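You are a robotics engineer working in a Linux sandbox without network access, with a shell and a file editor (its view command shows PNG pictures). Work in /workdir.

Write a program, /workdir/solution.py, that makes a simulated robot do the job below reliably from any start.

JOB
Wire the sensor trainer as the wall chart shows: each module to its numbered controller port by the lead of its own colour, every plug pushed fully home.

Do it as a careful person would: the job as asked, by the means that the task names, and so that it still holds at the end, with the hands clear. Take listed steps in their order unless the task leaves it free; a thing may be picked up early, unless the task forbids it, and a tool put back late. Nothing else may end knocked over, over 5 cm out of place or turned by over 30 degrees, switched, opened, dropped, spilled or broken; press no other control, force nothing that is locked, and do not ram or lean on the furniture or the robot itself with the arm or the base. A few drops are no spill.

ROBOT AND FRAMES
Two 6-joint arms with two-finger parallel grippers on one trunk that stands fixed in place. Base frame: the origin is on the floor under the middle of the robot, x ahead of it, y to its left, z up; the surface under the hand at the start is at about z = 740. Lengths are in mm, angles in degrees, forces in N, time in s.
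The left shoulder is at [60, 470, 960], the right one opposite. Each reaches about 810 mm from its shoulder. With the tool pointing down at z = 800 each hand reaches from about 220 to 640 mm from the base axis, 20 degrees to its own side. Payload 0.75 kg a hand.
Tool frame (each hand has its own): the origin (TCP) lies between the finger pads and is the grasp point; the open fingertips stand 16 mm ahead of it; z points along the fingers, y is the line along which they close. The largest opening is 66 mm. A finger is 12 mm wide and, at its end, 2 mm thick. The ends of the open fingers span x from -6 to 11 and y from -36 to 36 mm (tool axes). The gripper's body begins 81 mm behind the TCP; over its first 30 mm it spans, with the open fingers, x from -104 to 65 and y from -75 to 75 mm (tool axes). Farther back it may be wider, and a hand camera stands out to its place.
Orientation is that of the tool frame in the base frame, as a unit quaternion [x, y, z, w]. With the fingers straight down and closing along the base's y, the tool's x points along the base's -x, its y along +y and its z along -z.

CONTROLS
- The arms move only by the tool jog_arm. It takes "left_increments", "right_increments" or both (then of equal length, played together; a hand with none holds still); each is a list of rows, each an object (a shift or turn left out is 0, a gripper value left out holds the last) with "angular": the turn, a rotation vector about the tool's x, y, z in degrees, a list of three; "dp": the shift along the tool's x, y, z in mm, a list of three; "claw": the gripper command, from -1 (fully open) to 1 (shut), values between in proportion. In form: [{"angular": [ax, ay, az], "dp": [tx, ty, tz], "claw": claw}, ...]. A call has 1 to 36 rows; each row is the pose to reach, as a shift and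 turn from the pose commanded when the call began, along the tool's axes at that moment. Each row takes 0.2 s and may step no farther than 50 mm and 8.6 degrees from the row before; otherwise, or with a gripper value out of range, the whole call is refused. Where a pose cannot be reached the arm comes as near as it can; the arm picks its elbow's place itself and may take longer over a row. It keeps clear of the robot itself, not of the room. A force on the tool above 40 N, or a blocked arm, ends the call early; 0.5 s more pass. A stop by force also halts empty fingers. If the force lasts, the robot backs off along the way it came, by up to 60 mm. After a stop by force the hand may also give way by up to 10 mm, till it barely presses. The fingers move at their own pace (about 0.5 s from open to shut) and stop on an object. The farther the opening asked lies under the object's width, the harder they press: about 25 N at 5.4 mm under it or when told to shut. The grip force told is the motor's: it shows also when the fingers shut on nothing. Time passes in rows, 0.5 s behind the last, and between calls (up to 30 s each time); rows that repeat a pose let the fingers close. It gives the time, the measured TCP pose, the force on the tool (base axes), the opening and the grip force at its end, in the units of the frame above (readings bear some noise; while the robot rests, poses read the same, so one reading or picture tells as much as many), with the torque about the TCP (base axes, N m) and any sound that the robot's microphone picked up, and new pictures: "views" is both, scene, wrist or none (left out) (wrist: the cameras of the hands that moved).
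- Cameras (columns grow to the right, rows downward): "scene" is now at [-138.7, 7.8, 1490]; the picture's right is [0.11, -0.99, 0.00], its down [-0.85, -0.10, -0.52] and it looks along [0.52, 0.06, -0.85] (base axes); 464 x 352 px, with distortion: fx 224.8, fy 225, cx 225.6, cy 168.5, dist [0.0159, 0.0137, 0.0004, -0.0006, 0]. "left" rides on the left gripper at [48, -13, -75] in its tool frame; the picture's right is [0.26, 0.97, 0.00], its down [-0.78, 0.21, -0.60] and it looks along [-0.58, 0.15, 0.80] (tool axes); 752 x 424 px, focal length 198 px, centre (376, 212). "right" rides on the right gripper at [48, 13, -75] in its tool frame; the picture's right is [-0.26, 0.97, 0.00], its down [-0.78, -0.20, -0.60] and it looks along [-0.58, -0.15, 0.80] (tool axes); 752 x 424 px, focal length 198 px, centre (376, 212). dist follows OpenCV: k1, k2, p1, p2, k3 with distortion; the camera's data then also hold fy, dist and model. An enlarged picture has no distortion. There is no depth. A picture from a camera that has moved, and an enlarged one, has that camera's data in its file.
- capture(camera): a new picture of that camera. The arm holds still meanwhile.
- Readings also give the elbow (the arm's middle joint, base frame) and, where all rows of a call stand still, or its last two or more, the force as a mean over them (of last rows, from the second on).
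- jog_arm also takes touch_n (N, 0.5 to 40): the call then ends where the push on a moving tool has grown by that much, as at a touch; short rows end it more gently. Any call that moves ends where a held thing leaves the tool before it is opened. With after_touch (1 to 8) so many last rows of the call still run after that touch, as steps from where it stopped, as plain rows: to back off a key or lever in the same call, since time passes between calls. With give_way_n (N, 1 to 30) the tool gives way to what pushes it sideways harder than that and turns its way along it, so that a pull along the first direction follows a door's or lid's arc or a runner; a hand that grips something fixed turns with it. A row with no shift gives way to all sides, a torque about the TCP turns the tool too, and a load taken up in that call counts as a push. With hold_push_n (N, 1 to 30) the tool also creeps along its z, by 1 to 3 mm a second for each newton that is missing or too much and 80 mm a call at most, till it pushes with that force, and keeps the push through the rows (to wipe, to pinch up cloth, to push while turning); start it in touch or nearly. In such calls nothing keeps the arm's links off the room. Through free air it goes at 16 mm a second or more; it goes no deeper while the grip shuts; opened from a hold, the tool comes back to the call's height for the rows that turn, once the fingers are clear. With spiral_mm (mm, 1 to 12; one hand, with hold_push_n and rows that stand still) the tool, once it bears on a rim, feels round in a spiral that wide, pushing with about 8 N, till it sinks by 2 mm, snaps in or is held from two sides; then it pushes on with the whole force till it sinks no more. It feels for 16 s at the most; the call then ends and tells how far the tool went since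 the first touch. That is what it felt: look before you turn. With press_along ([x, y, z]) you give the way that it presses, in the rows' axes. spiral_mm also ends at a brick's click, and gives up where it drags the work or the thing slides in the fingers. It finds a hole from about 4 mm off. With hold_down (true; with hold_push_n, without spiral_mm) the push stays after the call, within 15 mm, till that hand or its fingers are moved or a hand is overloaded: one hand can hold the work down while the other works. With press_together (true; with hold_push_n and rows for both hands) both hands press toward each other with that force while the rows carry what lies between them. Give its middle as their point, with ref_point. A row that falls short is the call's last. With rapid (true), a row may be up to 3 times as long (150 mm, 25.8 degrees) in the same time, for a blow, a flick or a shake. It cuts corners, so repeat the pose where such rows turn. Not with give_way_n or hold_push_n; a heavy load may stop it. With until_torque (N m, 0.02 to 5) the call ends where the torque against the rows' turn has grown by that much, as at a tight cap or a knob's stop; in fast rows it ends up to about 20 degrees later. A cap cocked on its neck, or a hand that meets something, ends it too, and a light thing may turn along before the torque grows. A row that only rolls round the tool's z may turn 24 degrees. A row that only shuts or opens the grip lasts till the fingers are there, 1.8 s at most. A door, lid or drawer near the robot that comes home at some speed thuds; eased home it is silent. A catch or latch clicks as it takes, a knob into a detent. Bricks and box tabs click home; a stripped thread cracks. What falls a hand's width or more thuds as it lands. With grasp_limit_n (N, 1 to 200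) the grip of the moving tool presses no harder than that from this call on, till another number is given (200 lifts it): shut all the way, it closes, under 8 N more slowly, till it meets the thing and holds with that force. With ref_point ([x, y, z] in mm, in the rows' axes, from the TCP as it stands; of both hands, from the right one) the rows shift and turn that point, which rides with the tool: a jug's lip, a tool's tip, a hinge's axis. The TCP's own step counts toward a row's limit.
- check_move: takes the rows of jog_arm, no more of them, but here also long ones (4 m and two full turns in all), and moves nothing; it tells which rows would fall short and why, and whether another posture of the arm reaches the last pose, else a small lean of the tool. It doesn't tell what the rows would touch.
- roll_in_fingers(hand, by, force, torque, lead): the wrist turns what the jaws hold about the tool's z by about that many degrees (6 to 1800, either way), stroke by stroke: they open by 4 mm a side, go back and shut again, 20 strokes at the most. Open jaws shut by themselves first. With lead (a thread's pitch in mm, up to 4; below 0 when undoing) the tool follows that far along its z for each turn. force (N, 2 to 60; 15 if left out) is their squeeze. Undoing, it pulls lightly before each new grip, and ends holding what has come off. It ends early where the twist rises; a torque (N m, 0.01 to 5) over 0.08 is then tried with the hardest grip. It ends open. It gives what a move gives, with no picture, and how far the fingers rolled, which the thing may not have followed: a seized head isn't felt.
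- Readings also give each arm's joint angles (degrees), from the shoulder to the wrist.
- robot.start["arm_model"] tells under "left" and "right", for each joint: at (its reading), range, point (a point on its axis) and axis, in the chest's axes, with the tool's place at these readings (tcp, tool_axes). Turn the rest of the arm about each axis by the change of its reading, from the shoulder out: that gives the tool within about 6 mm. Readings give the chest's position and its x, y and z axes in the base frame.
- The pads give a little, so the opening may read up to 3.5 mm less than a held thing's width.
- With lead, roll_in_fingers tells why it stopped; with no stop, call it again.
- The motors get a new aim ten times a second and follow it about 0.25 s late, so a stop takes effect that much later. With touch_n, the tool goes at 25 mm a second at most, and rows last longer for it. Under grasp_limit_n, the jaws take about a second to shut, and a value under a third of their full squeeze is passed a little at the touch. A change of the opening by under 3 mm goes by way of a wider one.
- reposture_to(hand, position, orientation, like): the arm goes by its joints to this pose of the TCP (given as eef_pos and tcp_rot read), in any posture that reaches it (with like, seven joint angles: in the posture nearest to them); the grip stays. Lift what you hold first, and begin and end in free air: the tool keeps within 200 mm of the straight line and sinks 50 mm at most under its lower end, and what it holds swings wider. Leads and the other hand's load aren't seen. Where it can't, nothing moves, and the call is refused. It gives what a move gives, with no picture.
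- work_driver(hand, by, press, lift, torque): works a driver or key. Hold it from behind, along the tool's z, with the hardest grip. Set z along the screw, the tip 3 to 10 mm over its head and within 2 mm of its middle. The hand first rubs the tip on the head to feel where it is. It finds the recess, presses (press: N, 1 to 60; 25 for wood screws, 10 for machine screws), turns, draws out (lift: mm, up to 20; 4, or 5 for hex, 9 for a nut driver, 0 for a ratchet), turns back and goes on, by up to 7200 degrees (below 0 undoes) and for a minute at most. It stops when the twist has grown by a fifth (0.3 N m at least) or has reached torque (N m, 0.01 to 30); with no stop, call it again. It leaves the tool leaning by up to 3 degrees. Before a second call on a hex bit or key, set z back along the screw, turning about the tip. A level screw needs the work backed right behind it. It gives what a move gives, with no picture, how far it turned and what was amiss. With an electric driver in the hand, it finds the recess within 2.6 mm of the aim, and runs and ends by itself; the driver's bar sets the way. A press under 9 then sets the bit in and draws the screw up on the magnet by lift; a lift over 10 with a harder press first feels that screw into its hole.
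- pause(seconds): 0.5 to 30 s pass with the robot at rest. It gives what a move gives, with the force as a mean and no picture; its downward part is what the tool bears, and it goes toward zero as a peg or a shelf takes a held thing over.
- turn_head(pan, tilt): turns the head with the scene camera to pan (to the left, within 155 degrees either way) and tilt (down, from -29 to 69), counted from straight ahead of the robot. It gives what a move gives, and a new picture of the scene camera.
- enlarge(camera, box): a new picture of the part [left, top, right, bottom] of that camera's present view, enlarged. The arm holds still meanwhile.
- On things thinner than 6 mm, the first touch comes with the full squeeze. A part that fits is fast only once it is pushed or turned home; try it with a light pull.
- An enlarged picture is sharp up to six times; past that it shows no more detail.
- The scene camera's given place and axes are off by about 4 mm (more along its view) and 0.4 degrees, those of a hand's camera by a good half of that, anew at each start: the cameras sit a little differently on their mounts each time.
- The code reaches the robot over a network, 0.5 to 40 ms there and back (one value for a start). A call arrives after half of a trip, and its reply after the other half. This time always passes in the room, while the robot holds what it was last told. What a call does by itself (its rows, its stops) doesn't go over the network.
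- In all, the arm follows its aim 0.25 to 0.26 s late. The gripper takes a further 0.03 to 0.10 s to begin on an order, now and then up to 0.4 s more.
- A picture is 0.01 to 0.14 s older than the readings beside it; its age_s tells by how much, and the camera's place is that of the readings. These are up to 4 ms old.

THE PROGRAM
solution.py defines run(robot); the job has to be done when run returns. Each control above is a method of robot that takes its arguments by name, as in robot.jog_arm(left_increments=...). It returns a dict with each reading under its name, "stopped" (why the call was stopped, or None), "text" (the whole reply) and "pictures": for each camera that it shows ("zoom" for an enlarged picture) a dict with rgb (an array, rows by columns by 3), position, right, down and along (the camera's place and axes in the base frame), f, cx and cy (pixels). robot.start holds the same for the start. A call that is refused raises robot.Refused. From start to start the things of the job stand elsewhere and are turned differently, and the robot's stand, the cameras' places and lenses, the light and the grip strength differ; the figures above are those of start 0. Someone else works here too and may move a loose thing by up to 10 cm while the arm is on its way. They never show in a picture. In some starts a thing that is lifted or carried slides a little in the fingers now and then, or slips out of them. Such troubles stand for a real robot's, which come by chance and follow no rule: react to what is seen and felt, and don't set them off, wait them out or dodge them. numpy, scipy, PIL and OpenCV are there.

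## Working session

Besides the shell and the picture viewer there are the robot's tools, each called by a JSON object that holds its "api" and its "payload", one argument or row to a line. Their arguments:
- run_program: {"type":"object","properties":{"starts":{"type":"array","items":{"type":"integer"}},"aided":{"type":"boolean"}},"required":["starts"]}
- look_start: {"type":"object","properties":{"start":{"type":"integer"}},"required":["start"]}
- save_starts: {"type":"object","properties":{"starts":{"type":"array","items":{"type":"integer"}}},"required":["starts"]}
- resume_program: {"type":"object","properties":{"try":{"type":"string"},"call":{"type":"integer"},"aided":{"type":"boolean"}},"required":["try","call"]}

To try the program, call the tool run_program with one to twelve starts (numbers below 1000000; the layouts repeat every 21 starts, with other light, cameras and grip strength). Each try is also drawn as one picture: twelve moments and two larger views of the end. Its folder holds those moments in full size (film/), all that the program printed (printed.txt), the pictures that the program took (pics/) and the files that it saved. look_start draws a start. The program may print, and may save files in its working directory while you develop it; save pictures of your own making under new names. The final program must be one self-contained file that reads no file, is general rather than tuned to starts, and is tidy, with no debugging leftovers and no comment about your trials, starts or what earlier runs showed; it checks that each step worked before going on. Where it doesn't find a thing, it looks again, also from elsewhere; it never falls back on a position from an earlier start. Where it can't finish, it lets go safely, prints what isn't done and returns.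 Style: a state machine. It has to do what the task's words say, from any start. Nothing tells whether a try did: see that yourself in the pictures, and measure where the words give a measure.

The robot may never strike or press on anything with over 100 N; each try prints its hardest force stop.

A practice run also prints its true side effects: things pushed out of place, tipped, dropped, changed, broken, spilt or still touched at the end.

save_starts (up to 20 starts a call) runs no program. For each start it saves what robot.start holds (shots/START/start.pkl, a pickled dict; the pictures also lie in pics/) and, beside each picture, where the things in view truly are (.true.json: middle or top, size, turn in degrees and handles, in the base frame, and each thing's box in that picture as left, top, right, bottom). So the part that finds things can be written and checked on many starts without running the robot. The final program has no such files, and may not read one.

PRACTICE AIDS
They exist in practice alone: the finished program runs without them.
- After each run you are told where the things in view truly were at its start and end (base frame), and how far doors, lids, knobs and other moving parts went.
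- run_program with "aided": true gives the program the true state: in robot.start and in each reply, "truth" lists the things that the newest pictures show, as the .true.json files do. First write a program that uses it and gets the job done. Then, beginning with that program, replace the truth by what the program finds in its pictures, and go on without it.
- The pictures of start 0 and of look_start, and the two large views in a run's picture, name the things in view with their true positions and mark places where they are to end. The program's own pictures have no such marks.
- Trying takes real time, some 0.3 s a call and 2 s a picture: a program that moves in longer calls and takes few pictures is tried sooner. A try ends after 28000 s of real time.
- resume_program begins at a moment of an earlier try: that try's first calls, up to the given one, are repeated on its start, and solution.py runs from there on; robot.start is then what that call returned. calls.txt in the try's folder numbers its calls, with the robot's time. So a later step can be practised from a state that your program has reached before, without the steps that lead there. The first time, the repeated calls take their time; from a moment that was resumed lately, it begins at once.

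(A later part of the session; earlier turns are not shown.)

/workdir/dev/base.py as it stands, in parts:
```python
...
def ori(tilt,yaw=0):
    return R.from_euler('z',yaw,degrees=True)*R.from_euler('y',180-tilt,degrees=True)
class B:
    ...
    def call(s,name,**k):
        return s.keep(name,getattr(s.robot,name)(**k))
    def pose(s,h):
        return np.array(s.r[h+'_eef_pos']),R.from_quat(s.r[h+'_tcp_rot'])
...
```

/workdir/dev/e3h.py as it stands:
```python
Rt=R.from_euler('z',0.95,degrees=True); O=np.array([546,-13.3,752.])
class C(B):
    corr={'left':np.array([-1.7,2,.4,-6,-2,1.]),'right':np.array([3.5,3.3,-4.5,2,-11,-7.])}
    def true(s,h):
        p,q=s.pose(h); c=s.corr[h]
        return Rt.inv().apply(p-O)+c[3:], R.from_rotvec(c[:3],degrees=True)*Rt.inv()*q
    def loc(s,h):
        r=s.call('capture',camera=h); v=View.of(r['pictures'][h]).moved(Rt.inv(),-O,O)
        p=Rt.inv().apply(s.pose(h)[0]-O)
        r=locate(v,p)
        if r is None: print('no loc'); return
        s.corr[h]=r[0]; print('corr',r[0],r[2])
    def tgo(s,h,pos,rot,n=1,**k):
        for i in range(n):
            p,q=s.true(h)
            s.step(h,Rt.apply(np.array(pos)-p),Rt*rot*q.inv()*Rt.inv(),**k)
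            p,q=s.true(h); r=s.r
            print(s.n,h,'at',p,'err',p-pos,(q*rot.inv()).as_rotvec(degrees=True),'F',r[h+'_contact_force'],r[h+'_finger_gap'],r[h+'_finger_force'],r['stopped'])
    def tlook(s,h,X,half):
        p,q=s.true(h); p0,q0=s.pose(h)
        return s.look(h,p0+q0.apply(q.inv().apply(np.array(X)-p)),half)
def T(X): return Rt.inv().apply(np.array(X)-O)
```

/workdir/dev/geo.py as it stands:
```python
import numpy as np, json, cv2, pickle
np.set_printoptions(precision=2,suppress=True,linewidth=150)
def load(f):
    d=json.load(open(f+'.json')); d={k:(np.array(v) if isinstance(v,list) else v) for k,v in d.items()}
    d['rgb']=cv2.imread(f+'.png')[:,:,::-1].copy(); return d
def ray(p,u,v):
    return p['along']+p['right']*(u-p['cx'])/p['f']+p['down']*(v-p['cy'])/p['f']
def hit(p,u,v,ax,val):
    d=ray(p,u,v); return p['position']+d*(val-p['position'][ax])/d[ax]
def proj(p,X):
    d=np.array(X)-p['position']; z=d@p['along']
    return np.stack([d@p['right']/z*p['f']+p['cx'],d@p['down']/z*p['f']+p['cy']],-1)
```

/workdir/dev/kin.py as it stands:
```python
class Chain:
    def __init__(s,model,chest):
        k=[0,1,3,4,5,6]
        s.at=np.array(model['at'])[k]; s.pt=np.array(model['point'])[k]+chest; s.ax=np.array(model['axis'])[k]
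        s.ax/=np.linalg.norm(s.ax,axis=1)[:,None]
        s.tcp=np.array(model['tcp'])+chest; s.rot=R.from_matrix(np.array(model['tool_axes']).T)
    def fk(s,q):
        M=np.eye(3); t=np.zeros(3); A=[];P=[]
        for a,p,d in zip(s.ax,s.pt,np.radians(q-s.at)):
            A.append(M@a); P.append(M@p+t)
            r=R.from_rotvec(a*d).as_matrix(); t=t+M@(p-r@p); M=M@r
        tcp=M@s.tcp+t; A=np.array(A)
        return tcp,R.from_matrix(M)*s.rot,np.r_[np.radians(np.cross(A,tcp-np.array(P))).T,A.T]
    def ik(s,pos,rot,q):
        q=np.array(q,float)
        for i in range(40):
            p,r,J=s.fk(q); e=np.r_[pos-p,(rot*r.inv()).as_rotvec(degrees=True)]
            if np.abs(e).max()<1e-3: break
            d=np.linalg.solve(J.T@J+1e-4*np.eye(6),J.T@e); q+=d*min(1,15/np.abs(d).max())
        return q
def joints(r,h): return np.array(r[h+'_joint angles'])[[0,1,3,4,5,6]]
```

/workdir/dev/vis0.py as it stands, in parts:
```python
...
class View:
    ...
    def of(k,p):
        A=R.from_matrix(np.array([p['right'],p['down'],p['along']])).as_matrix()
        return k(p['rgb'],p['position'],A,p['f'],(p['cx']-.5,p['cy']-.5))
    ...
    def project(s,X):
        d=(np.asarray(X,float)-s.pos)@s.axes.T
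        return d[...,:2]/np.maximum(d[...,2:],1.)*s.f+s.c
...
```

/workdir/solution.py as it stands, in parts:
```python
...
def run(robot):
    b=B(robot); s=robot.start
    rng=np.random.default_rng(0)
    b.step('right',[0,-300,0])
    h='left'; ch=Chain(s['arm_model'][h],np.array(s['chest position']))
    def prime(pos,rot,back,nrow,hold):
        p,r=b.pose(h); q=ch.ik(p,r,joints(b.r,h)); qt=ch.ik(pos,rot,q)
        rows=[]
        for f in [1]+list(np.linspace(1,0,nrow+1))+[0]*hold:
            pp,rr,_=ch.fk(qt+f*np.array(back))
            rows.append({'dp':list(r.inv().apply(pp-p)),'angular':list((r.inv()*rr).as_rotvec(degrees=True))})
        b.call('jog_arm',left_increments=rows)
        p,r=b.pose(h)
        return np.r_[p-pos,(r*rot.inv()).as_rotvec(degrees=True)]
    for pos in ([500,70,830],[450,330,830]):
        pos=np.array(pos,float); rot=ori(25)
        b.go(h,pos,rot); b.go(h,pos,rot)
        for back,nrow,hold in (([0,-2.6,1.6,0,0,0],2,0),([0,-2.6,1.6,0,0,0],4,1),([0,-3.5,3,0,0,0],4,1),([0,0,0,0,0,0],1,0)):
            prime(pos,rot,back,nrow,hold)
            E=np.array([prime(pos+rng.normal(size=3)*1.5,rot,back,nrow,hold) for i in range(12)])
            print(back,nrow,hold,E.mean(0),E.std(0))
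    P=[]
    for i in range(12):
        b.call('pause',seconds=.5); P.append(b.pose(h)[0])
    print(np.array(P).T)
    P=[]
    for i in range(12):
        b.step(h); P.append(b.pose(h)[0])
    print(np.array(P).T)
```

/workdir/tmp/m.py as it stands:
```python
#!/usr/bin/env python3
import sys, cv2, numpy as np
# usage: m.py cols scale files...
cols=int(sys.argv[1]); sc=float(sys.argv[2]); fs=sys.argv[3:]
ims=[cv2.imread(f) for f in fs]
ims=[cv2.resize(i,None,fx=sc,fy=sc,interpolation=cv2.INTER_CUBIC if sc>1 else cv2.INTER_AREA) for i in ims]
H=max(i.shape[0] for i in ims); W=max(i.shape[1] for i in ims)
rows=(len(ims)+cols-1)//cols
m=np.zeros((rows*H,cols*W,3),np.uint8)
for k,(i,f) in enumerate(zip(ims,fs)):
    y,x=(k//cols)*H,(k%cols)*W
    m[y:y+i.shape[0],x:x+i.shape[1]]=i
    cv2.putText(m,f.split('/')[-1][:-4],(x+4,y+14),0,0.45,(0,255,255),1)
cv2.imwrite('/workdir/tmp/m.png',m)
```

{"api": "run_program", "payload": {
  "starts": [0]
}}

```text
start 0: the program ran to its end; ended at 194 s after 133 calls; force stops 0; side effects: none; picture: runs/008_start0/film.png
truly, at the start (base frame, mm): red patch lead middle [352.0, 161.0, 754.0]; red plug middle [473.0, 189.0, 758.0], turned -89.0 degrees; red plug middle [474.0, 137.0, 758.0], turned -89.0 degrees; yellow patch lead middle [350.0, 279.0, 754.0]; yellow plug middle [471.0, 307.0, 758.0], turned -89.0 degrees; yellow plug middle [472.0, 255.0, 758.0], turned -89.0 degrees; blue patch lead middle [355.0, 43.0, 754.0]; blue plug middle [475.0, 71.0, 758.0], turned -89.0 degrees; blue plug middle [476.0, 19.0, 758.0], turned -89.0 degrees; green patch lead middle [356.0, -75.0, 754.0]; green plug middle [477.0, -47.0, 758.0], turned -89.0 degrees; green plug middle [478.0, -99.0, 758.0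], turned -89.0 degrees; white patch lead middle [360.0, -311.0, 754.0]; white plug middle [481.0, -283.0, 758.0], turned -89.0 degrees; white plug middle [482.0, -335.0, 758.0], turned -89.0 degrees; orange patch lead middle [358.0, -193.0, 754.0]
truly, at the end (base frame, mm): red patch lead middle [352.0, 161.0, 754.0]; red plug middle [473.0, 189.0, 758.0], turned -89.0 degrees; red plug middle [474.0, 137.0, 758.0], turned -89.0 degrees; yellow patch lead middle [350.0, 279.0, 754.0]; yellow plug middle [471.0, 307.0, 758.0], turned -89.0 degrees; yellow plug middle [472.0, 255.0, 758.0], turned -89.0 degrees; blue patch lead middle [355.0, 43.0, 754.0]; blue plug middle [475.0, 71.0, 758.0], turned -89.0 degrees; blue plug middle [476.0, 19.0, 758.0], turned -89.0 degrees; green patch lead middle [356.0, -75.0, 754.0]; green plug middle [477.0, -47.0, 758.0], turned -89.0 degrees; green plug middle [478.0, -99.0, 758.0], turned -89.0 degrees; white patch lead middle [360.0, -311.0, 754.0]; white plug middle [481.0, -283.0, 758.0], turned -89.0 degrees; white plug middle [482.0, -335.0, 758.0], turned -89.0 degrees; orange patch lead middle [358.0, -193.0, 754.0]
[0, -2.6, 1.6, 0, 0, 0] 2 0 [-0.05 -0.09 -0.01 -0.02 -0.   -0.  ] [0.84 1.47 1.05 0.15 0.1  0.25]
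[0, -2.6, 1.6, 0, 0, 0] 4 1 [ 0.1   0.06  0.05 -0.   -0.    0.01] [0.73 1.17 1.02 0.2  0.1  0.18]
[0, -3.5, 3, 0, 0, 0] 4 1 [-0.13 -0.06 -0.01  0.02 -0.01 -0.03] [1.04 1.3  0.51 0.12 0.1  0.19]
[0, 0, 0, 0, 0, 0] 1 0 [-0.05  0.36 -0.88  0.04  0.04  0.08] [2.05 1.42 1.96 0.22 0.23 0.27]
[0, -2.6, 1.6, 0, 0, 0] 2 0 [-0.03 -0.04 -0.09  0.01  0.01 -0.03] [0.77 0.9  0.71 0.1  0.1  0.31]
[0, -2.6, 1.6, 0, 0, 0] 4 1 [ 0.01 -0.01  0.   -0.01  0.01 -0.  ] [0.75 1.16 0.83 0.17 0.11 0.22]
[0, -3.5, 3, 0, 0, 0] 4 1 [-0.03 -0.02  0.11  0.02 -0.   -0.01] [0.65 1.2  0.72 0.18 0.08 0.25]
[0, 0, 0, 0, 0, 0] 1 0 [ 0.44 -0.19  0.19 -0.05 -0.05 -0.  ] [1.77 1.42 1.33 0.14 0.29 0.29]
[[449.8 449.7 449.5 449.2 449.1 449.  448.9 448.7 448.8 448.8 448.7 448.6]
 [329.3 329.3 329.4 329.4 329.5 329.5 329.5 329.6 329.6 329.6 329.6 329.7]
 [827.3 827.1 827.  826.9 826.8 826.7 826.6 826.5 826.3 826.2 826.1 826. ]]
[[448.5 448.5 448.4 448.4 448.3 448.3 448.3 448.2 448.2 448.2 448.1 448.1]
 [329.7 329.7 329.7 329.7 329.8 329.8 329.8 329.8 329.8 329.8 329.8 329.8]
 [825.9 825.9 825.8 825.8 825.9 825.9 825.8 825.8 825.8 825.7 825.7 825.6]]
```

```bash
cd /workdir; cat > dev/e6.py <<'E'
def run(robot):
    b=C(robot); b.corr['left']=np.array([-1.99,2.31,0.04,-6.5,-1.87,1.08])
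    print([k for k in robot.start if k not in('text',)])
    q=ori(30); off=np.array([29,2.4,-14.3]); S=np.array([0,169,26.])
    b.tgo('right',[-120,-60,110],ori(45,62),2)
    b.tgo('left',S-off+[-25,0,10],q,2); b.loc('left')
    b.tgo('left',S-off+[-6,0,0],q,3); b.loc('left')
    b.tlook('left',S+[-15,0,0],40); b.tlook('right',S+[-15,0,0],36)
    d=list(b.true('left')[1].inv().apply([1,0,0]))
    r=b.call('jog_arm',left_increments=[{}]*10,hold_push_n=12,press_along=d,spiral_mm=4); print(r['text']); print(b.true('left')[0]+off)
    b.tlook('left',S+[-15,0,0],40); b.tlook('right',S+[-15,0,0],36)
    r=b.call('jog_arm',left_increments=[{}]*15,hold_push_n=20,press_along=d); print(r['text']); print(b.true('left')[0]+off)
    b.tlook('left',S+[-15,0,0],40); b.tlook('right',S+[-15,0,0],36)
E
cat dev/base.py dev/vis0.py dev/e3h.py dev/e6.py > solution.py
```

```text
(no output)
```

{"api": "resume_program", "payload": {
  "try": "006_start0",
  "call": 19
}}

```text
start 0: the program ran to its end; ended at 43 s after 17 calls; force stops 1, the hardest at 40 N; side effects: st trainer is still touched; st blue patch a is still touched; picture: runs/009_start0/film.png
truly, at the start (base frame, mm): red patch lead middle [352.0, 161.0, 754.0]; red plug middle [473.0, 189.0, 758.0], turned -89.0 degrees; red plug middle [474.0, 137.0, 758.0], turned -89.0 degrees; yellow patch lead middle [350.0, 279.0, 754.0]; yellow plug middle [471.0, 307.0, 758.0], turned -89.0 degrees; yellow plug middle [472.0, 255.0, 758.0], turned -89.0 degrees; blue patch lead middle [355.0, 43.0, 754.0]; blue plug middle [475.0, 71.0, 758.0], turned -89.0 degrees; blue plug middle [476.0, 19.0, 758.0], turned -89.0 degrees; green patch lead middle [356.0, -75.0, 754.0]; green plug middle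 [477.0, -47.0, 758.0], turned -89.0 degrees; green plug middle [478.0, -99.0, 758.0], turned -89.0 degrees; white patch lead middle [360.0, -311.0, 754.0]; white plug middle [481.0, -283.0, 758.0], turned -89.0 degrees; white plug middle [482.0, -335.0, 758.0], turned -89.0 degrees; orange patch lead middle [358.0, -193.0, 754.0]
truly, at the end (base frame, mm): red patch lead middle [358.0, 163.0, 754.0]; red plug middle [479.0, 190.0, 758.0], turned -89.0 degrees; red plug middle [480.0, 138.0, 758.0], turned -90.0 degrees; yellow patch lead middle [356.0, 280.0, 754.0]; yellow plug middle [477.0, 308.0, 758.0], turned -89.0 degrees; yellow plug middle [478.0, 256.0, 758.0], turned -89.0 degrees; blue patch lead middle [396.0, 109.0, 761.0]; blue plug middle [539.0, 157.0, 780.0], turned -89.0 degrees; blue plug middle [482.0, 18.0, 758.0], turned -97.0 degrees; green patch lead middle [360.0, -74.0, 754.0]; green plug middle [481.0, -46.0, 758.0], turned -89.0 degrees; green plug middle [482.0, -98.0, 758.0], turned -89.0 degrees; white patch lead middle [362.0, -310.0, 754.0]; white plug middle [483.0, -282.0, 758.0], turned -89.0 degrees; white plug middle [483.0, -334.0, 758.0], turned -89.0 degrees; orange patch lead middle [361.0, -191.0, 754.0]
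eft at [-35.93 166.73  40.41] err [-0.93  0.13  0.11] [-0.03 -0.06 -0.02] F [-5.5, 4.1, 2.0] 10.8 25.0 None
8 left at [-34.36 165.    39.91] err [ 0.64 -1.6  -0.39] [-0.23  0.05 -0.19] F [-5.4, 5.1, 1.9] 10.8 25.0 None
corr [-2.06  1.92  0.31 -5.64 -2.17  0.47] [0 2 6 7 8 9]
clock: 40.5
left_eef_pos: [536.2, 157.6, 795.5]
left_tcp_rot: [0.02, 0.971, 0.02, 0.239]
left_contact_force: [-3.4, 2.2, 2.7]
left_mean force: [-14.78, 1.42, -0.95]
left_ft_torque: [-0.09, -0.19, -0.01]
left_finger_gap: 10.6
left_finger_force: 24.7
left_joint angles: [39.7, 43.2, 0.0, 80.4, -30.3, 39.6, 58.1]
left_elbow: [251.1, 311.0, 1137.9]
right_eef_pos: [428.2, -61.9, 876.7]
right_tcp_rot: [-0.527, 0.761, 0.172, 0.338]
right_contact_force: [1.0, 0.8, 0.6]
right_mean force: [3.45, 2.84, -2.41]
right_ft_torque: [-0.04, -0.08, -0.04]
right_finger_gap: 66.0
right_finger_force: 0.1
right_joint angles: [43.4, 25.0, 0.0, 103.7, 57.2, 15.1, -77.4]
right_elbow: [191.0, -346.1, 1207.0]
left joints allow a turn about the tool's z of: [230.0, -110.0]
the left tool went since the first touch: [17.1, 5.6, 6.9]
chest position: [-0.1, -0.2, 959.9]
chest axes: [[1.0, 0.0, 0.0001], [0.0, 1.0, 0.0], [-0.0001, 0.0, 1.0]]
head pan, tilt: [6.5, 58.7]
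stopped in row 10 (left hand): it sank and bears again, or is held from two sides; the commanded pose is now the measured one
[ 16.4  171.27  29.67]
clock: 42.5
left_eef_pos: [543.4, 156.9, 792.3]
left_tcp_rot: [0.011, 0.974, 0.03, 0.223]
left_contact_force: [-3.3, 2.6, 2.6]
left_mean force: [-19.37, 12.12, 6.83]
left_ft_torque: [-0.01, -0.1, 0.02]
left_finger_gap: 10.6
left_finger_force: 25.3
left_joint angles: [39.2, 45.4, 0.0, 75.9, -27.4, 43.4, 55.5]
left_elbow: [258.2, 308.1, 1128.1]
right_eef_pos: [428.1, -62.3, 876.4]
right_tcp_rot: [-0.527, 0.761, 0.171, 0.337]
right_contact_force: [-0.6, -0.4, -0.3]
right_mean force: [0.8, 0.83, 0.12]
right_ft_torque: [0.02, -0.01, -0.09]
right_finger_gap: 66.0
right_finger_force: 0.0
right_joint angles: [43.4, 25.0, 0.0, 103.7, 56.9, 15.1, -77.1]
right_elbow: [191.0, -346.1, 1207.0]
left joints allow a turn about the tool's z of: [230.0, -120.0]
chest position: [-0.2, -0.2, 959.9]
chest axes: [[1.0, -0.0001, 0.0002], [0.0001, 1.0, 0.0], [-0.0002, 0.0, 1.0]]
head pan, tilt: [6.5, 58.7]
heard: snap
stops so far: 1, the hardest at 40 N
stopped in row 7 (left hand): the force on the tool passed its limit at 40 N (the readings are from after the stop); the commanded pose is now the measured one
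[ 23.59 170.45  26.47]
```

```bash
cd /workdir; cd runs/009_start0/pics; head -12 ../printed.txt | cut -c1-200; f=($(ls *zoom.png | tail -6)); python3 /workdir/tmp/m.py 2 1.0 ${f[@]}
```

```text
['stopped', 'clock', 'left_eef_pos', 'left_tcp_rot', 'left_contact_force', 'left_ft_torque', 'left_finger_gap', 'left_finger_force', 'left_joint angles', 'left_elbow', 'right_eef_pos', 'right_tcp_rot'
1 right at [-122.47  -62.24   93.6 ] err [ -2.47  -2.24 -16.4 ] [-1.38  2.46  0.05] F [0.6, 0.5, -3.7] 66.0 0.1 None
2 right at [-115.7   -58.46  113.5 ] err [4.3  1.54 3.5 ] [-0.04 -0.83 -0.38] F [5.3, 4.7, -3.9] 66.0 0.1 None
3 left at [-54.23 165.44  50.98] err [-0.23 -1.16  0.68] [-0.61  0.14  0.07] F [5.6, -6.3, -5.0] 10.8 24.7 None
4 left at [-54.23 165.74  50.98] err [-0.23 -0.86  0.68] [-0.3  -0.01 -0.21] F [5.5, -5.2, -3.8] 10.8 25.0 None
corr [-2.09  2.12  0.26 -5.23 -2.2   1.11] [0 2 6 7 8 9]
6 left at [-36.84 166.24  50.61] err [-1.84 -0.36 10.31] [-0.01 -0.78 -0.12] F [-5.5, 5.2, 1.3] 10.8 24.7 None
7 left at [-35.93 166.73  40.41] err [-0.93  0.13  0.11] [-0.03 -0.06 -0.02] F [-5.5, 4.1, 2.0] 10.8 25.0 None
8 left at [-34.36 165.    39.91] err [ 0.64 -1.6  -0.39] [-0.23  0.05 -0.19] F [-5.4, 5.1, 1.9] 10.8 25.0 None
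corr [-2.06  1.92  0.31 -5.64 -2.17  0.47] [0 2 6 7 8 9]
clock: 40.5
left_eef_pos: [536.2, 157.6, 795.5]
```

View /workdir/tmp/m.png

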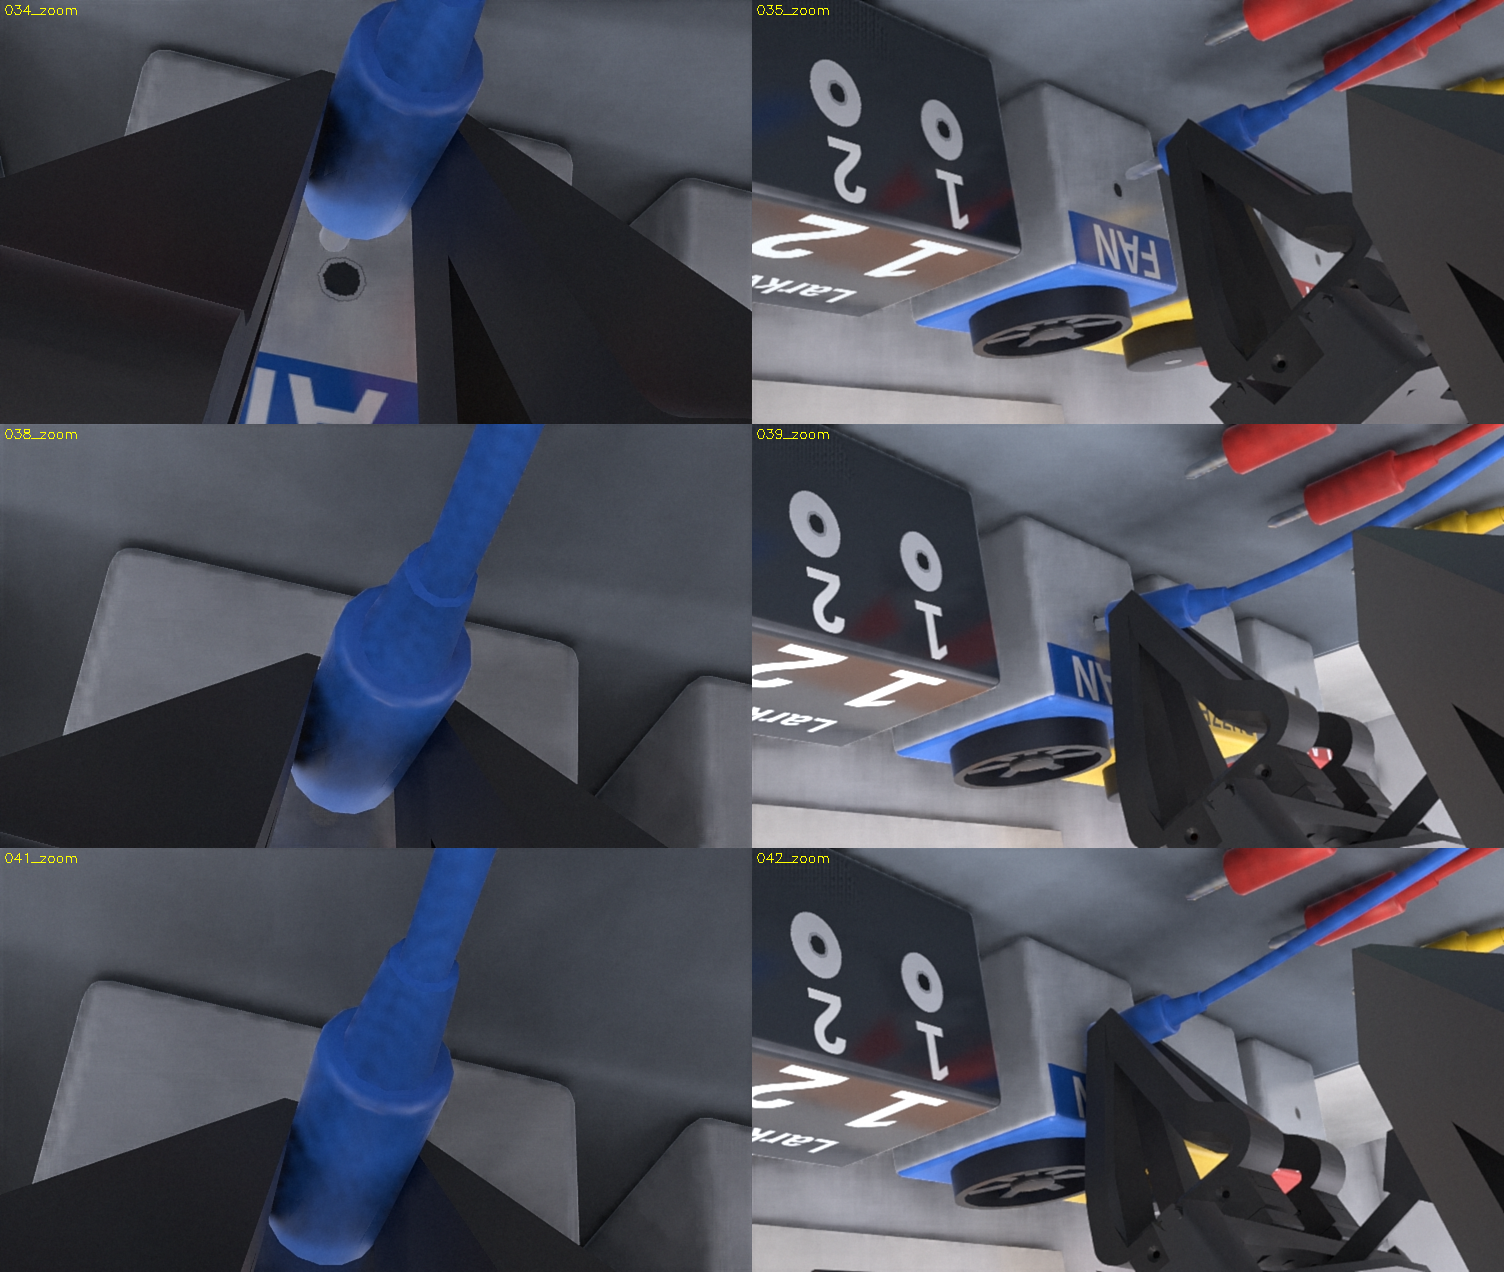

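```bash
cd /workdir; tail -18 runs/009_start0/calls.txt | tr '\n' ';'; python3 - <<'E'
import pickle
d=pickle.load(open('/workdir/shots/0/start.pkl','rb'))
open('/workdir/dev/am0.py','w').write('AM='+repr(d['arm_model'])+'\nCHEST='+repr(d['chest position'])+'\n')
l=pickle.load(open('/workdir/runs/009_start0/log.pkl','rb'))
print([k for k in l[-3]]); print(l[-3].get('heard'))
E
cat > dev/e7.py <<'E'
def run(robot):
    b=B(robot); h='left'; print([k for k in robot.start])
    ch=Chain(AM[h],np.array(CHEST))
    cp,cr=b.pose(h); q0=ch.ik(cp,cr,joints(b.r,h)); out=[]
    def cmd(q):
        nonlocal cp,cr
        p,rr,_=ch.fk(q)
        row={'dp':list(cr.inv().apply(p-cp)),'angular':list((cr.inv()*rr).as_rotvec(degrees=True))}
        r=b.call('jog_arm',left_increments=[row]); cp,cr=p,rr
        st=r['stopped']
        r=b.call('pause',seconds=.5)
        m=ch.ik(*b.pose(h),q); J=ch.fk(m)[2]
        tau=np.degrees(J[:3].T@r['left_mean force'])/1000+J[3:].T@r['left_ft_torque']
        print(q-q0,q-m,tau,r['left_mean force'],st,r.get('heard'))
        out.append((q,m,tau))
    cmd(q0)
    for j,a in enumerate([1.2,1.5,1.0,3,3,4]):
        for f in (.5,1,0,-.5,-1,0):
            q=q0.copy(); q[j]+=a*f; cmd(q)
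    pickle.dump(out,open('id.pkl','wb'))
E
cat dev/base.py dev/kin.py dev/am0.py dev/e7.py > solution.py
```

```text
19 17.0 s jog_arm;20 18.4 s jog_arm;21 19.1 s jog_arm;22 20.4 s jog_arm;23 21.1 s jog_arm;24 21.1 s capture;25 22.2 s jog_arm;26 22.9 s jog_arm;27 23.6 s jog_arm;28 23.6 s capture;29 23.8 s enlarge;30 23.8 s enlarge;31 40.5 s jog_arm;32 40.6 s enlarge;33 40.6 s enlarge;34 42.5 s jog_arm;35 42.5 s enlarge;36 42.5 s enlarge;['stopped', 'text', 'clock', 'left_eef_pos', 'left_tcp_rot', 'left_contact_force', 'left_mean force', 'left_ft_torque', 'left_finger_gap', 'left_finger_force', 'left_joint angles', 'left_elbow', 'right_eef_pos', 'right_tcp_rot', 'right_contact_force', 'right_mean force', 'right_ft_torque', 'right_finger_gap', 'right_finger_force', 'right_joint angles', 'right_elbow', "left joints allow a turn about the tool's z of", 'chest position', 'chest axes', 'head pan, tilt', 'heard', 'stops so far', 'stopped in row 7 (left hand)', 'call', 'n', 'pics']
snap
```

{"api": "resume_program", "payload": {
  "try": "009_start0",
  "call": 34
}}

```text
start 0: the program ran to its end; ended at 107 s after 74 calls; force stops 1, the hardest at 40 N; side effects: st blue patch a is still touched; picture: runs/010_start0/film.png
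truly, at the start (base frame, mm): red patch lead middle [352.0, 161.0, 754.0]; red plug middle [473.0, 189.0, 758.0], turned -89.0 degrees; red plug middle [474.0, 137.0, 758.0], turned -89.0 degrees; yellow patch lead middle [350.0, 279.0, 754.0]; yellow plug middle [471.0, 307.0, 758.0], turned -89.0 degrees; yellow plug middle [472.0, 255.0, 758.0], turned -89.0 degrees; blue patch lead middle [355.0, 43.0, 754.0]; blue plug middle [475.0, 71.0, 758.0], turned -89.0 degrees; blue plug middle [476.0, 19.0, 758.0], turned -89.0 degrees; green patch lead middle [356.0, -75.0, 754.0]; green plug middle [477.0, -47.0, 758.0], turned -89.0 degrees; green plug middle [478.0, -99.0, 758.0], turned -89.0 degrees; white patch lead middle [360.0, -311.0, 754.0]; white plug middle [481.0, -283.0, 758.0], turned -89.0 degrees; white plug middle [482.0, -335.0, 758.0], turned -89.0 degrees; orange patch lead middle [358.0, -193.0, 754.0]
truly, at the end (base frame, mm): red patch lead middle [358.0, 163.0, 754.0]; red plug middle [479.0, 190.0, 758.0], turned -89.0 degrees; red plug middle [480.0, 138.0, 758.0], turned -90.0 degrees; yellow patch lead middle [356.0, 280.0, 754.0]; yellow plug middle [477.0, 308.0, 758.0], turned -89.0 degrees; yellow plug middle [478.0, 256.0, 758.0], turned -89.0 degrees; blue patch lead middle [396.0, 112.0, 761.0]; blue plug middle [538.0, 158.0, 780.0], turned -90.0 degrees; blue plug middle [482.0, 18.0, 758.0], turned -99.0 degrees; green patch lead middle [360.0, -74.0, 754.0]; green plug middle [481.0, -46.0, 758.0], turned -89.0 degrees; green plug middle [482.0, -98.0, 758.0], turned -89.0 degrees; white patch lead middle [362.0, -310.0, 754.0]; white plug middle [483.0, -282.0, 758.0], turned -89.0 degrees; white plug middle [483.0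, -334.0, 758.0], turned -89.0 degrees; orange patch lead middle [361.0, -191.0, 754.0]
  3.82  0.59  2.01  0.09] [-8.25, 6.05, -0.87] None None
[0. 0. 0. 0. 0. 0.] [ 0.03 -0.07  0.19 -0.18 -0.24 -0.14] [ 0.11 -0.47  0.29  0.12  0.45  0.09] [-1.98, 0.75, 1.66] None None
[0.  0.  0.  1.5 0.  0. ] [0.33 0.03 0.11 0.11 0.11 0.18] [-0.11 -2.11 -1.49 -0.34 -0.29 -0.02] [1.26, -0.68, 3.36] None None
[0. 0. 0. 3. 0. 0.] [ 0.53  0.08  0.11  0.77  0.21 -0.02] [-0.61 -2.67 -1.93 -0.53 -0.4  -0.06] [2.32, -0.2, 4.18] None None
[0. 0. 0. 0. 0. 0.] [ 0.09 -0.02  0.08 -0.42 -0.11  0.16] [-0.29  1.77  1.31  0.29  0.36  0.06] [-0.8, 1.07, -2.68] None None
[ 0.   0.   0.  -1.5  0.   0. ] [-0.24 -0.11  0.01 -0.51 -0.23 -0.14] [0.48 0.94 0.86 0.42 0.38 0.14] [-1.63, -0.37, -1.0] None None
[ 0.  0.  0. -3.  0.  0.] [-0.48 -0.18 -0.07 -0.94 -0.3  -0.52] [0.65 1.27 1.63 0.66 0.72 0.21] [-4.03, 0.78, -0.95] None None
[0. 0. 0. 0. 0. 0.] [ 0.02  0.   -0.07  0.01  0.09  0.11] [ 0.02 -1.47 -0.07 -0.1   0.43 -0.01] [-2.62, 1.62, 3.48] None None
[0.  0.  0.  0.  1.5 0. ] [-0.09  0.01 -0.01  0.28  1.21 -0.09] [-0.06  1.52 -0.34 -0.01 -0.85 -0.04] [4.1, -2.24, -4.27] None None
[0. 0. 0. 0. 3. 0.] [-0.42 -0.03  0.23  0.32  1.54  0.53] [ 0.75 -0.15 -2.55 -0.26 -1.97 -0.1 ] [7.61, -6.1, -2.97] None None
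[0. 0. 0. 0. 0. 0.] [-0.23  0.18 -0.49  0.24 -0.04 -0.31] [ 0.78 -2.74 -1.16 -0.12  0.14  0.  ] [-1.92, -0.62, 5.47] None None
[ 0.   0.   0.   0.  -1.5  0. ] [-0.04  0.24 -0.85  0.26 -0.53 -0.75] [ 0.54 -3.23 -0.05  0.1   1.09  0.1 ] [-6.47, 2.62, 8.06] None None
[ 0.  0.  0.  0. -3.  0.] [ 0.17  0.25 -1.02  0.04 -1.17 -0.84] [ 0.01 -2.16  2.81  0.35  2.79  0.09] [-13.61, 8.27, 9.03] None None
[0. 0. 0. 0. 0. 0.] [ 0.14  0.25 -0.66 -0.14  0.93 -0.14] [-0.69  2.59  1.97  0.28  0.53  0.04] [-1.2, 2.28, -4.01] None None
[0. 0. 0. 0. 0. 2.] [ 0.06  0.19 -0.46 -0.09  0.61  0.54] [-0.31  2.15  1.71  0.18  0.43 -0.06] [-1.48, 1.86, -3.27] None None
[0. 0. 0. 0. 0. 4.] [ 0.01  0.17 -0.44  0.04  0.61  0.76] [-0.29  2.04  1.44  0.01  0.32 -0.17] [-0.57, 1.37, -3.24] None None
[0. 0. 0. 0. 0. 0.] [ 0.07  0.14 -0.35 -0.09  0.4   0.01] [-0.13  0.35  0.5   0.07  0.21  0.05] [-1.1, 0.95, -0.34] None None
[ 0.  0.  0.  0.  0. -2.] [ 0.09  0.14 -0.31 -0.15  0.28 -0.14] [-0.43  1.07  1.33  0.13  0.54  0.01] [-2.23, 2.43, -1.11] None None
[ 0.  0.  0.  0.  0. -4.] [ 0.12  0.15 -0.33 -0.25  0.28 -0.39] [-0.26 -0.07  0.29  0.05  0.3   0.11] [-1.04, 0.92, 0.53] None None
[0. 0. 0. 0. 0. 0.] [ 0.06  0.12 -0.25 -0.25  0.2   0.39] [-0.57  1.34  2.28  0.17  1.1  -0.02] [-4.84, 4.47, -0.66] None None
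```

```bash
cd /workdir; cat runs/010_start0/printed.txt | sed -n 2,22p | cut -c1-170
```

```text
[0. 0. 0. 0. 0. 0.] [-0.    0.01  0.   -0.01 -0.01  0.01] [ 0.28 -0.78  0.37  0.03  0.49 -0.04] [-3.05, 1.42, 2.39] None None
[0.6 0.  0.  0.  0.  0. ] [ 0.61  0.02 -0.02 -0.    0.    0.01] [-1.06  0.17  1.76  0.02  1.2   0.04] [-4.81, 5.3, 1.55] None None
[1.2 0.  0.  0.  0.  0. ] [ 1.21  0.02 -0.02 -0.    0.    0.01] [-1.57  0.32  1.43 -0.12  1.03  0.06] [-2.81, 4.98, 0.85] None None
[0. 0. 0. 0. 0. 0.] [ 0.04 -0.01  0.1  -0.22 -0.13  0.22] [ 0.36 -0.91 -0.75 -0.03 -0.16  0.06] [0.47, -1.32, 1.43] None None
[-0.6  0.   0.   0.   0.   0. ] [-0.53  0.03  0.01 -0.3   0.01  0.27] [ 0.4   0.31  1.29  0.21  0.68 -0.03] [-4.44, 2.18, 0.7] None None
[-1.2  0.   0.   0.   0.   0. ] [-1.11 -0.01  0.13 -0.46 -0.14  0.32] [ 1.2  -0.58  0.84  0.32  0.62 -0.02] [-5.34, 1.0, 2.4] None None
[0. 0. 0. 0. 0. 0.] [ 0.04  0.05 -0.09 -0.06  0.12 -0.07] [ 0.47 -2.02 -1.08  0.01  0.01  0.1 ] [-0.55, -1.04, 3.85] None None
[0.   0.75 0.   0.   0.   0.  ] [ 0.05  0.8  -0.08 -0.08  0.11 -0.05] [-0.21 -2.71  0.28 -0.08  1.03  0.04] [-6.15, 4.34, 6.77] None None
[0.  1.5 0.  0.  0.  0. ] [ 0.09  1.47  0.06 -0.28 -0.    0.16] [ 0.04 -5.41  0.26 -0.07  1.79  0.08] [-11.64, 7.35, 13.18] None None
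[0. 0. 0. 0. 0. 0.] [ 0.1  -0.06  0.14 -0.46 -0.07  0.43] [-0.19 -1.36  0.96  0.04  1.05  0.04] [-5.94, 4.22, 4.31] None None
[ 0.   -0.75  0.    0.    0.    0.  ] [ 0.1  -0.78  0.11 -0.46 -0.07  0.42] [ 0.24  1.51  0.42  0.23 -0.09  0.04] [1.39, -1.61, -2.89] None None
[ 0.  -1.5  0.   0.   0.   0. ] [ 0.09 -1.51  0.08 -0.45 -0.08  0.41] [ 0.69  3.66  0.26  0.4  -0.9   0.03] [5.71, -5.31, -8.19] None None
[0. 0. 0. 0. 0. 0.] [ 0.04 -0.03  0.1  -0.2  -0.14  0.09] [-0.1   0.38  0.18 -0.04  0.09 -0.03] [0.36, -0.06, -0.56] None None
[0.  0.  0.5 0.  0.  0. ] [ 0.01  0.06  0.31  0.18  0.2  -0.05] [ 0.35 -1.71 -1.67 -0.09 -0.59  0.06] [2.19, -2.3, 2.23] None None
[0. 0. 1. 0. 0. 0.] [-0.    0.19  0.48  0.47  0.6  -0.38] [ 0.45 -3.88 -4.2  -0.47 -1.64  0.07] [6.59, -5.39, 4.4] None None
[0. 0. 0. 0. 0. 0.] [ 0.09  0.14 -0.29 -0.15  0.38  0.21] [-0.07  0.11  0.19  0.03  0.09  0.  ] [-0.4, 0.43, -0.05] None None
[ 0.   0.  -0.5  0.   0.   0. ] [ 0.06  0.1  -0.7  -0.08  0.23  0.16] [-0.46  2.75  3.14  0.45  1.25  0.02] [-5.19, 4.42, -2.96] None None
[ 0.  0. -1.  0.  0.  0.] [ 0.07 -0.14 -0.61 -0.54 -0.45  0.33] [-0.44  2.33  3.82  0.59  2.01  0.09] [-8.25, 6.05, -0.87] None None
[0. 0. 0. 0. 0. 0.] [ 0.03 -0.07  0.19 -0.18 -0.24 -0.14] [ 0.11 -0.47  0.29  0.12  0.45  0.09] [-1.98, 0.75, 1.66] None None
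[0.  0.  0.  1.5 0.  0. ] [0.33 0.03 0.11 0.11 0.11 0.18] [-0.11 -2.11 -1.49 -0.34 -0.29 -0.02] [1.26, -0.68, 3.36] None None
[0. 0. 0. 3. 0. 0.] [ 0.53  0.08  0.11  0.77  0.21 -0.02] [-0.61 -2.67 -1.93 -0.53 -0.4  -0.06] [2.32, -0.2, 4.18] None None
```

```bash
cd /workdir; cat > dev/reach.py <<'E'
import numpy as np
from scipy.spatial.transform import Rotation as R
np.set_printoptions(precision=0,suppress=True,linewidth=190)
exec(open('/workdir/dev/kin.py').read()); exec(open('/workdir/dev/am0.py').read())
ch=Chain(AM['left'],np.array(CHEST))
def ori(tilt,yaw=0): return R.from_euler('z',yaw,degrees=True)*R.from_euler('y',180-tilt,degrees=True)
for tilt in (12,20,28):
  for x,z in ((410,772),(480,772),(470,792),(545,792)):
    s=''
    for y in (-120,-40,60,200,320,420,510):
        q=ch.ik(np.array([x,y,z]),ori(tilt),[40,40,90,-20,40,50]); e=np.linalg.norm(ch.fk(q)[0]-[x,y,z])
        s+=' | %4d: %3d %4d %3d%s'%(y,q[2],q[3],q[4],'!' if e>.1 else '')
    print(tilt,x,z,s)
E
python3 dev/reach.py; ls -la --time-style=full-iso runs/008_start0/ | head -5
```

```text
12 410 772  | -120:   0   -9  90! |  -40:  31  -10  74 |   60:  75  -12  51 |  200: 106  -13  34 |  320: 122  -12  24 |  420: 129   -5  19 |  510: 129    4  19
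12 480 772  | -120:   0   -8  89! |  -40:   0   -9  88! |   60:  57  -10  59 |  200:  90  -10  41 |  320: 106   -8  31 |  420: 113   -3  27 |  510: 113    2  27
12 470 792  | -120:   0   -8  90! |  -40:   0   -9  90! |   60:  59  -10  60 |  200:  93  -10  42 |  320: 108   -8  33 |  420: 115   -3  29 |  510: 115    2  29
12 545 792  | -120:   0   -8  89! |  -40:   0   -8  89! |   60:  18   -8  80 |  200:  73   -7  51 |  320:  89   -5  42 |  420:  96   -2  38 |  510:  96    1  38
20 410 772  | -120:   0  -16  86! |  -40:  43  -19  65 |   60:  80  -23  45 |  200: 111  -30  28 |  320: 127  -35  15 |  420: 134  -24   8 |  510: 135   21   7
20 480 772  | -120:   0  -15  84! |  -40:   0  -15  84! |   60:  65  -19  51 |  200:  97  -22  32 |  320: 112  -21  21 |  420: 119  -10  15 |  510: 119    8  15
20 470 792  | -120:   0  -15  86! |  -40:   0  -16  86! |   60:  67  -19  52 |  200:  99  -22  34 |  320: 115  -20  23 |  420: 121   -9  17 |  510: 121    7  17
20 545 792  | -120:   0  -13  84! |  -40:   0  -14  84! |   60:  41  -15  63 |  200:  81  -16  41 |  320:  97  -12  30 |  420: 103   -5  26 |  510: 103    4  26
28 410 772  | -120:   4  -24  81! |  -40:  50  -29  59 |   60:  85  -36  41 |  200: 115  -53  24 |  320: 132  -83  13 |  420: 140 -137   7 |  510: 140 -214   7
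28 480 772  | -120:   0  -21  80! |  -40:  15  -24  72 |   60:  71  -31  44 |  200: 102  -42  26 |  320: 118  -55  13 |  420: 125  -58   4 |  510: 125   55   3
28 470 792  | -120:   0  -22  82! |  -40:  27  -25  69 |   60:  73  -31  45 |  200: 104  -40  27 |  320: 120  -48  15 |  420: 127  -40   6 |  510: 127   36   5
28 545 792  | -120:   0  -19  80! |  -40:   0  -20  78! |   60:  52  -25  52 |  200:  87  -29  32 |  320: 103  -28  20 |  420: 109  -14  13 |  510: 110   11  13
total 1340
drwxr-xr-x  4 agent agent    4096 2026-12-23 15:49:25.708152797 +0000 .
drwxr-xr-x 11 agent agent    4096 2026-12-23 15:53:38.188162025 +0000 ..
-rw-r--r--  1 agent agent    2461 1970-01-01 00:00:00.000000000 +0000 calls.txt
drwxr-xr-x  2 agent agent    4096 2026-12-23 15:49:25.696152797 +0000 film
```

```bash
cd /workdir; cat > dev/plug0.py <<'E'
from scipy.optimize import least_squares
SIDES=12
PARTS={'body':((13,5.3),(12.3,6),(-12.3,6),(-13,5.3)),'boot':((-13,4.0),(-23,2.7)),'cable':((-23,2.2),(-34,2.6)),'pin':((27,.7),(25.8,1.75),(13,1.75))}
TINT={'red':(1,-.6,-.4),'yellow':(.4,.6,-1),'blue':(-.8,-.2,1),'green':(-.6,1,-.4),'orange':(1,-.1,-.9),'white':(.5,.3,0)}
def plug_rot(x): return R.from_euler('ZYX',x[3:6],degrees=True)
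def place(x,L): return plug_rot(x).apply(L)+x[:3]
def outline(v,x,parts=('body','boot'),step=1.0):
    a=np.arange(SIDES)*2*np.pi/SIDES; hull={}
    for n,prof in PARTS.items():
        L=np.array([(s,r*np.cos(t),r*np.sin(t)) for s,r in prof for t in a])
        u=v.project(place(x,L)).astype(np.float32); i=cv2.convexHull(u,returnPoints=False)[:,0]
        hull[n]=(L[i],u[i])
    px=v.f/((x[:3]-v.pos)@v.axes[2]); LL,NN=[],[]
    for n in parts:
        L,u=hull[n]; L=np.r_[L,L[:1]]; u=np.r_[u,u[:1]]
        d=np.diff(u,axis=0); ln=np.linalg.norm(d,axis=1)+1e-9; cum=np.r_[0,np.cumsum(ln)]
        t=np.arange(0,cum[-1],step*px); k=np.minimum(np.searchsorted(cum,t,'right')-1,len(ln)-1); f=((t-cum[k])/ln[k])[:,None]
        P=L[k]*(1-f)+L[k+1]*f; U=u[k]+d[k]*f; N=d[k][:,::-1]*[1,-1]/ln[k][:,None]
        N*=np.sign(((U-u.mean(0))*N).sum(1))[:,None]
        free=[all(cv2.pointPolygonTest(hull[m][1],(float(p[0]),float(p[1])),True)<-.4*px for m in hull if m!=n and m!='pin') for p in U]
        LL.append(P[free]); NN.append(N[free])
    return np.concatenate(LL),np.concatenate(NN),px
def pick(img,u):
    u=u.astype(np.float32); sh=u.shape[:-1]; u=u.reshape(-1,u.shape[-2],2)
    return cv2.remap(img,u[...,0],u[...,1],cv2.INTER_LINEAR,borderMode=cv2.BORDER_REPLICATE).reshape(sh)
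def fit_plug(v,colour,x0,sig,reaches=(3,1.5,.7)):
    img=cv2.GaussianBlur(v.rgb.astype(np.float32)@np.float32(TINT[colour]),(0,0),1.0)
    x=np.array(x0,float)
    for reach in reaches:
        L,N,px=outline(v,x); U=v.project(place(x,L))
        d=np.linspace(-reach,reach,int(4*reach*px)|1)*px
        prof=pick(img,U[:,None]+N[:,None]*d[None,:,None])
        g=-np.gradient(prof,axis=1)/(d[1]-d[0])
        i=np.argmax(g*(1-.5*(d/d[-1])**2),1).clip(1,len(d)-2); r=np.arange(len(i))
        a,b,c=g[r,i-1],g[r,i],g[r,i+1]
        ok=(b>max(1.5,.15*np.percentile(b,75)))&(b>=a)&(b>=c)
        off=d[i]+(d[1]-d[0])*.5*(a-c)/np.minimum(a-2*b+c,-1e-6)
        E=(U+N*off[:,None])[ok]; L,N=L[ok],N[ok]
        s=.12*reach*px
        res=lambda x:np.r_[((v.project(place(x,L))-E)*N).sum(1)/s,(x-x0)/sig]
        o=least_squares(res,x,loss='cauchy',x_scale=np.minimum(sig,1)); x=o.x
    e=o.fun[:len(E)]*s/px
    return x,(np.abs(e)<.25).sum()/len(ok),np.sqrt(np.mean(np.minimum(e**2,.04))),E
def draw_plug(im,v,x,E=()):
    L,N,px=outline(v,x,('body','boot','pin'),.5)
    for u in v.project(place(x,L)): cv2.circle(im,tuple(int(round(k*16)) for k in u),10,(0,255,255),-1,cv2.LINE_AA,4)
    for u in E: cv2.circle(im,tuple(int(round(k*16)) for k in u),14,(255,0,255),-1,cv2.LINE_AA,4)
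E
cat > dev/t2.py <<'E'
import sys,glob; sys.path.insert(0,'/workdir/dev')
from geo import load
exec(open('/workdir/dev/vis0.py').read()); exec(open('/workdir/dev/plug0.py').read())
np.set_printoptions(precision=2,suppress=True,linewidth=170)
M=np.array([[0.255,0.967,0],[-0.777,0.205,-0.595],[-0.576,0.152,0.803]]); M=R.from_matrix(M).as_matrix()
q=R.from_euler('y',150,degrees=True); ims=[]
for f in ('006_start0/pics/016_zoom','006_start0/pics/020_zoom','006_start0/pics/023_zoom','009_start0/pics/034_zoom','009_start0/pics/038_zoom','009_start0/pics/041_zoom'):
    p=load('/workdir/runs/'+f); v=View.of(p); v.pos=q.apply([48,-13,-75.]); v.axes=q.apply(M)
    x0=np.array([2,2,-14.,0,0,0]); sig=np.array([5,3,5,5,10,30.])
    x=fit_plug(v,'blue',x0,sig,(4,3,1.5))[0]
    rs=[fit_plug(v,'blue',np.r_[x[:5],r],sig,(1,.6)) for r in(0,10,20)]
    for r in rs: print(f[-8:],r[0],round(r[1],2),round(r[2],3),place(r[0],[27,0,0]))
    r=min(rs,key=lambda r:r[2]); im=v.rgb[:,:,::-1].copy(); draw_plug(im,v,r[0],r[3]); ims.append(im[:,220:560])
cv2.imwrite('/workdir/tmp/m.png',cv2.resize(np.vstack([np.hstack(ims[:3]),np.hstack(ims[3:])]),None,fx=1.6,fy=1.6,interpolation=cv2.INTER_CUBIC))
E
python3 dev/t2.py
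```

```text
016_zoom [  3.89   0.13 -13.78   0.01   1.85  -2.06] 0.97 0.075 [ 30.87   0.13 -14.65]
016_zoom [  4.4    0.24 -14.17  -0.24   0.97  14.5 ] 0.95 0.055 [ 31.39   0.13 -14.63]
016_zoom [  4.15   0.17 -14.03  -0.23   1.19  18.34] 0.93 0.058 [ 31.15   0.06 -14.59]
020_zoom [  3.05   0.39 -12.8    0.73   1.95   1.15] 0.81 0.08 [ 30.04   0.74 -13.73]
020_zoom [  3.36   0.43 -12.99   0.65   1.79  10.24] 0.83 0.076 [ 30.35   0.74 -13.84]
020_zoom [  3.73   0.5  -13.29   0.4    1.15  12.83] 0.9 0.07 [ 30.72   0.68 -13.83]
023_zoom [  4.01   0.52 -13.34   0.36   1.23  -2.04] 0.86 0.08 [ 31.     0.69 -13.92]
023_zoom [  4.32   0.6  -13.59   0.32   0.69  13.09] 0.86 0.08 [ 31.32   0.75 -13.92]
023_zoom [  4.43   0.6  -13.67   0.29   0.83  15.53] 0.85 0.082 [ 31.43   0.74 -14.06]
034_zoom [  3.83   0.51 -13.25   0.12   1.76  -0.83] 0.79 0.074 [ 30.82   0.57 -14.08]
034_zoom [  4.37   0.64 -13.62   0.1    0.88  11.88] 0.86 0.079 [ 31.37   0.69 -14.04]
034_zoom [  4.33   0.6  -13.64  -0.08   1.    15.04] 0.85 0.073 [ 31.33   0.57 -14.11]
038_zoom [  3.01   0.62 -13.13   0.24   5.72  -2.78] 0.86 0.067 [ 29.87   0.73 -15.82]
038_zoom [  3.08   0.69 -13.24   0.08   5.26  16.41] 0.88 0.075 [ 29.96   0.73 -15.72]
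038_zoom [  2.95   0.65 -13.16   0.05   5.62  19.11] 0.97 0.074 [ 29.82   0.67 -15.8 ]
041_zoom [  1.85   0.5  -13.49   0.65  -3.69  -3.81] 0.84 0.087 [ 28.79   0.81 -11.75]
041_zoom [  2.83   0.71 -14.23   0.45  -5.4   12.45] 0.91 0.078 [ 29.71   0.93 -11.69]
041_zoom [  2.59   0.64 -14.05   0.41  -4.89  15.43] 0.88 0.074 [ 29.49   0.83 -11.75]
```

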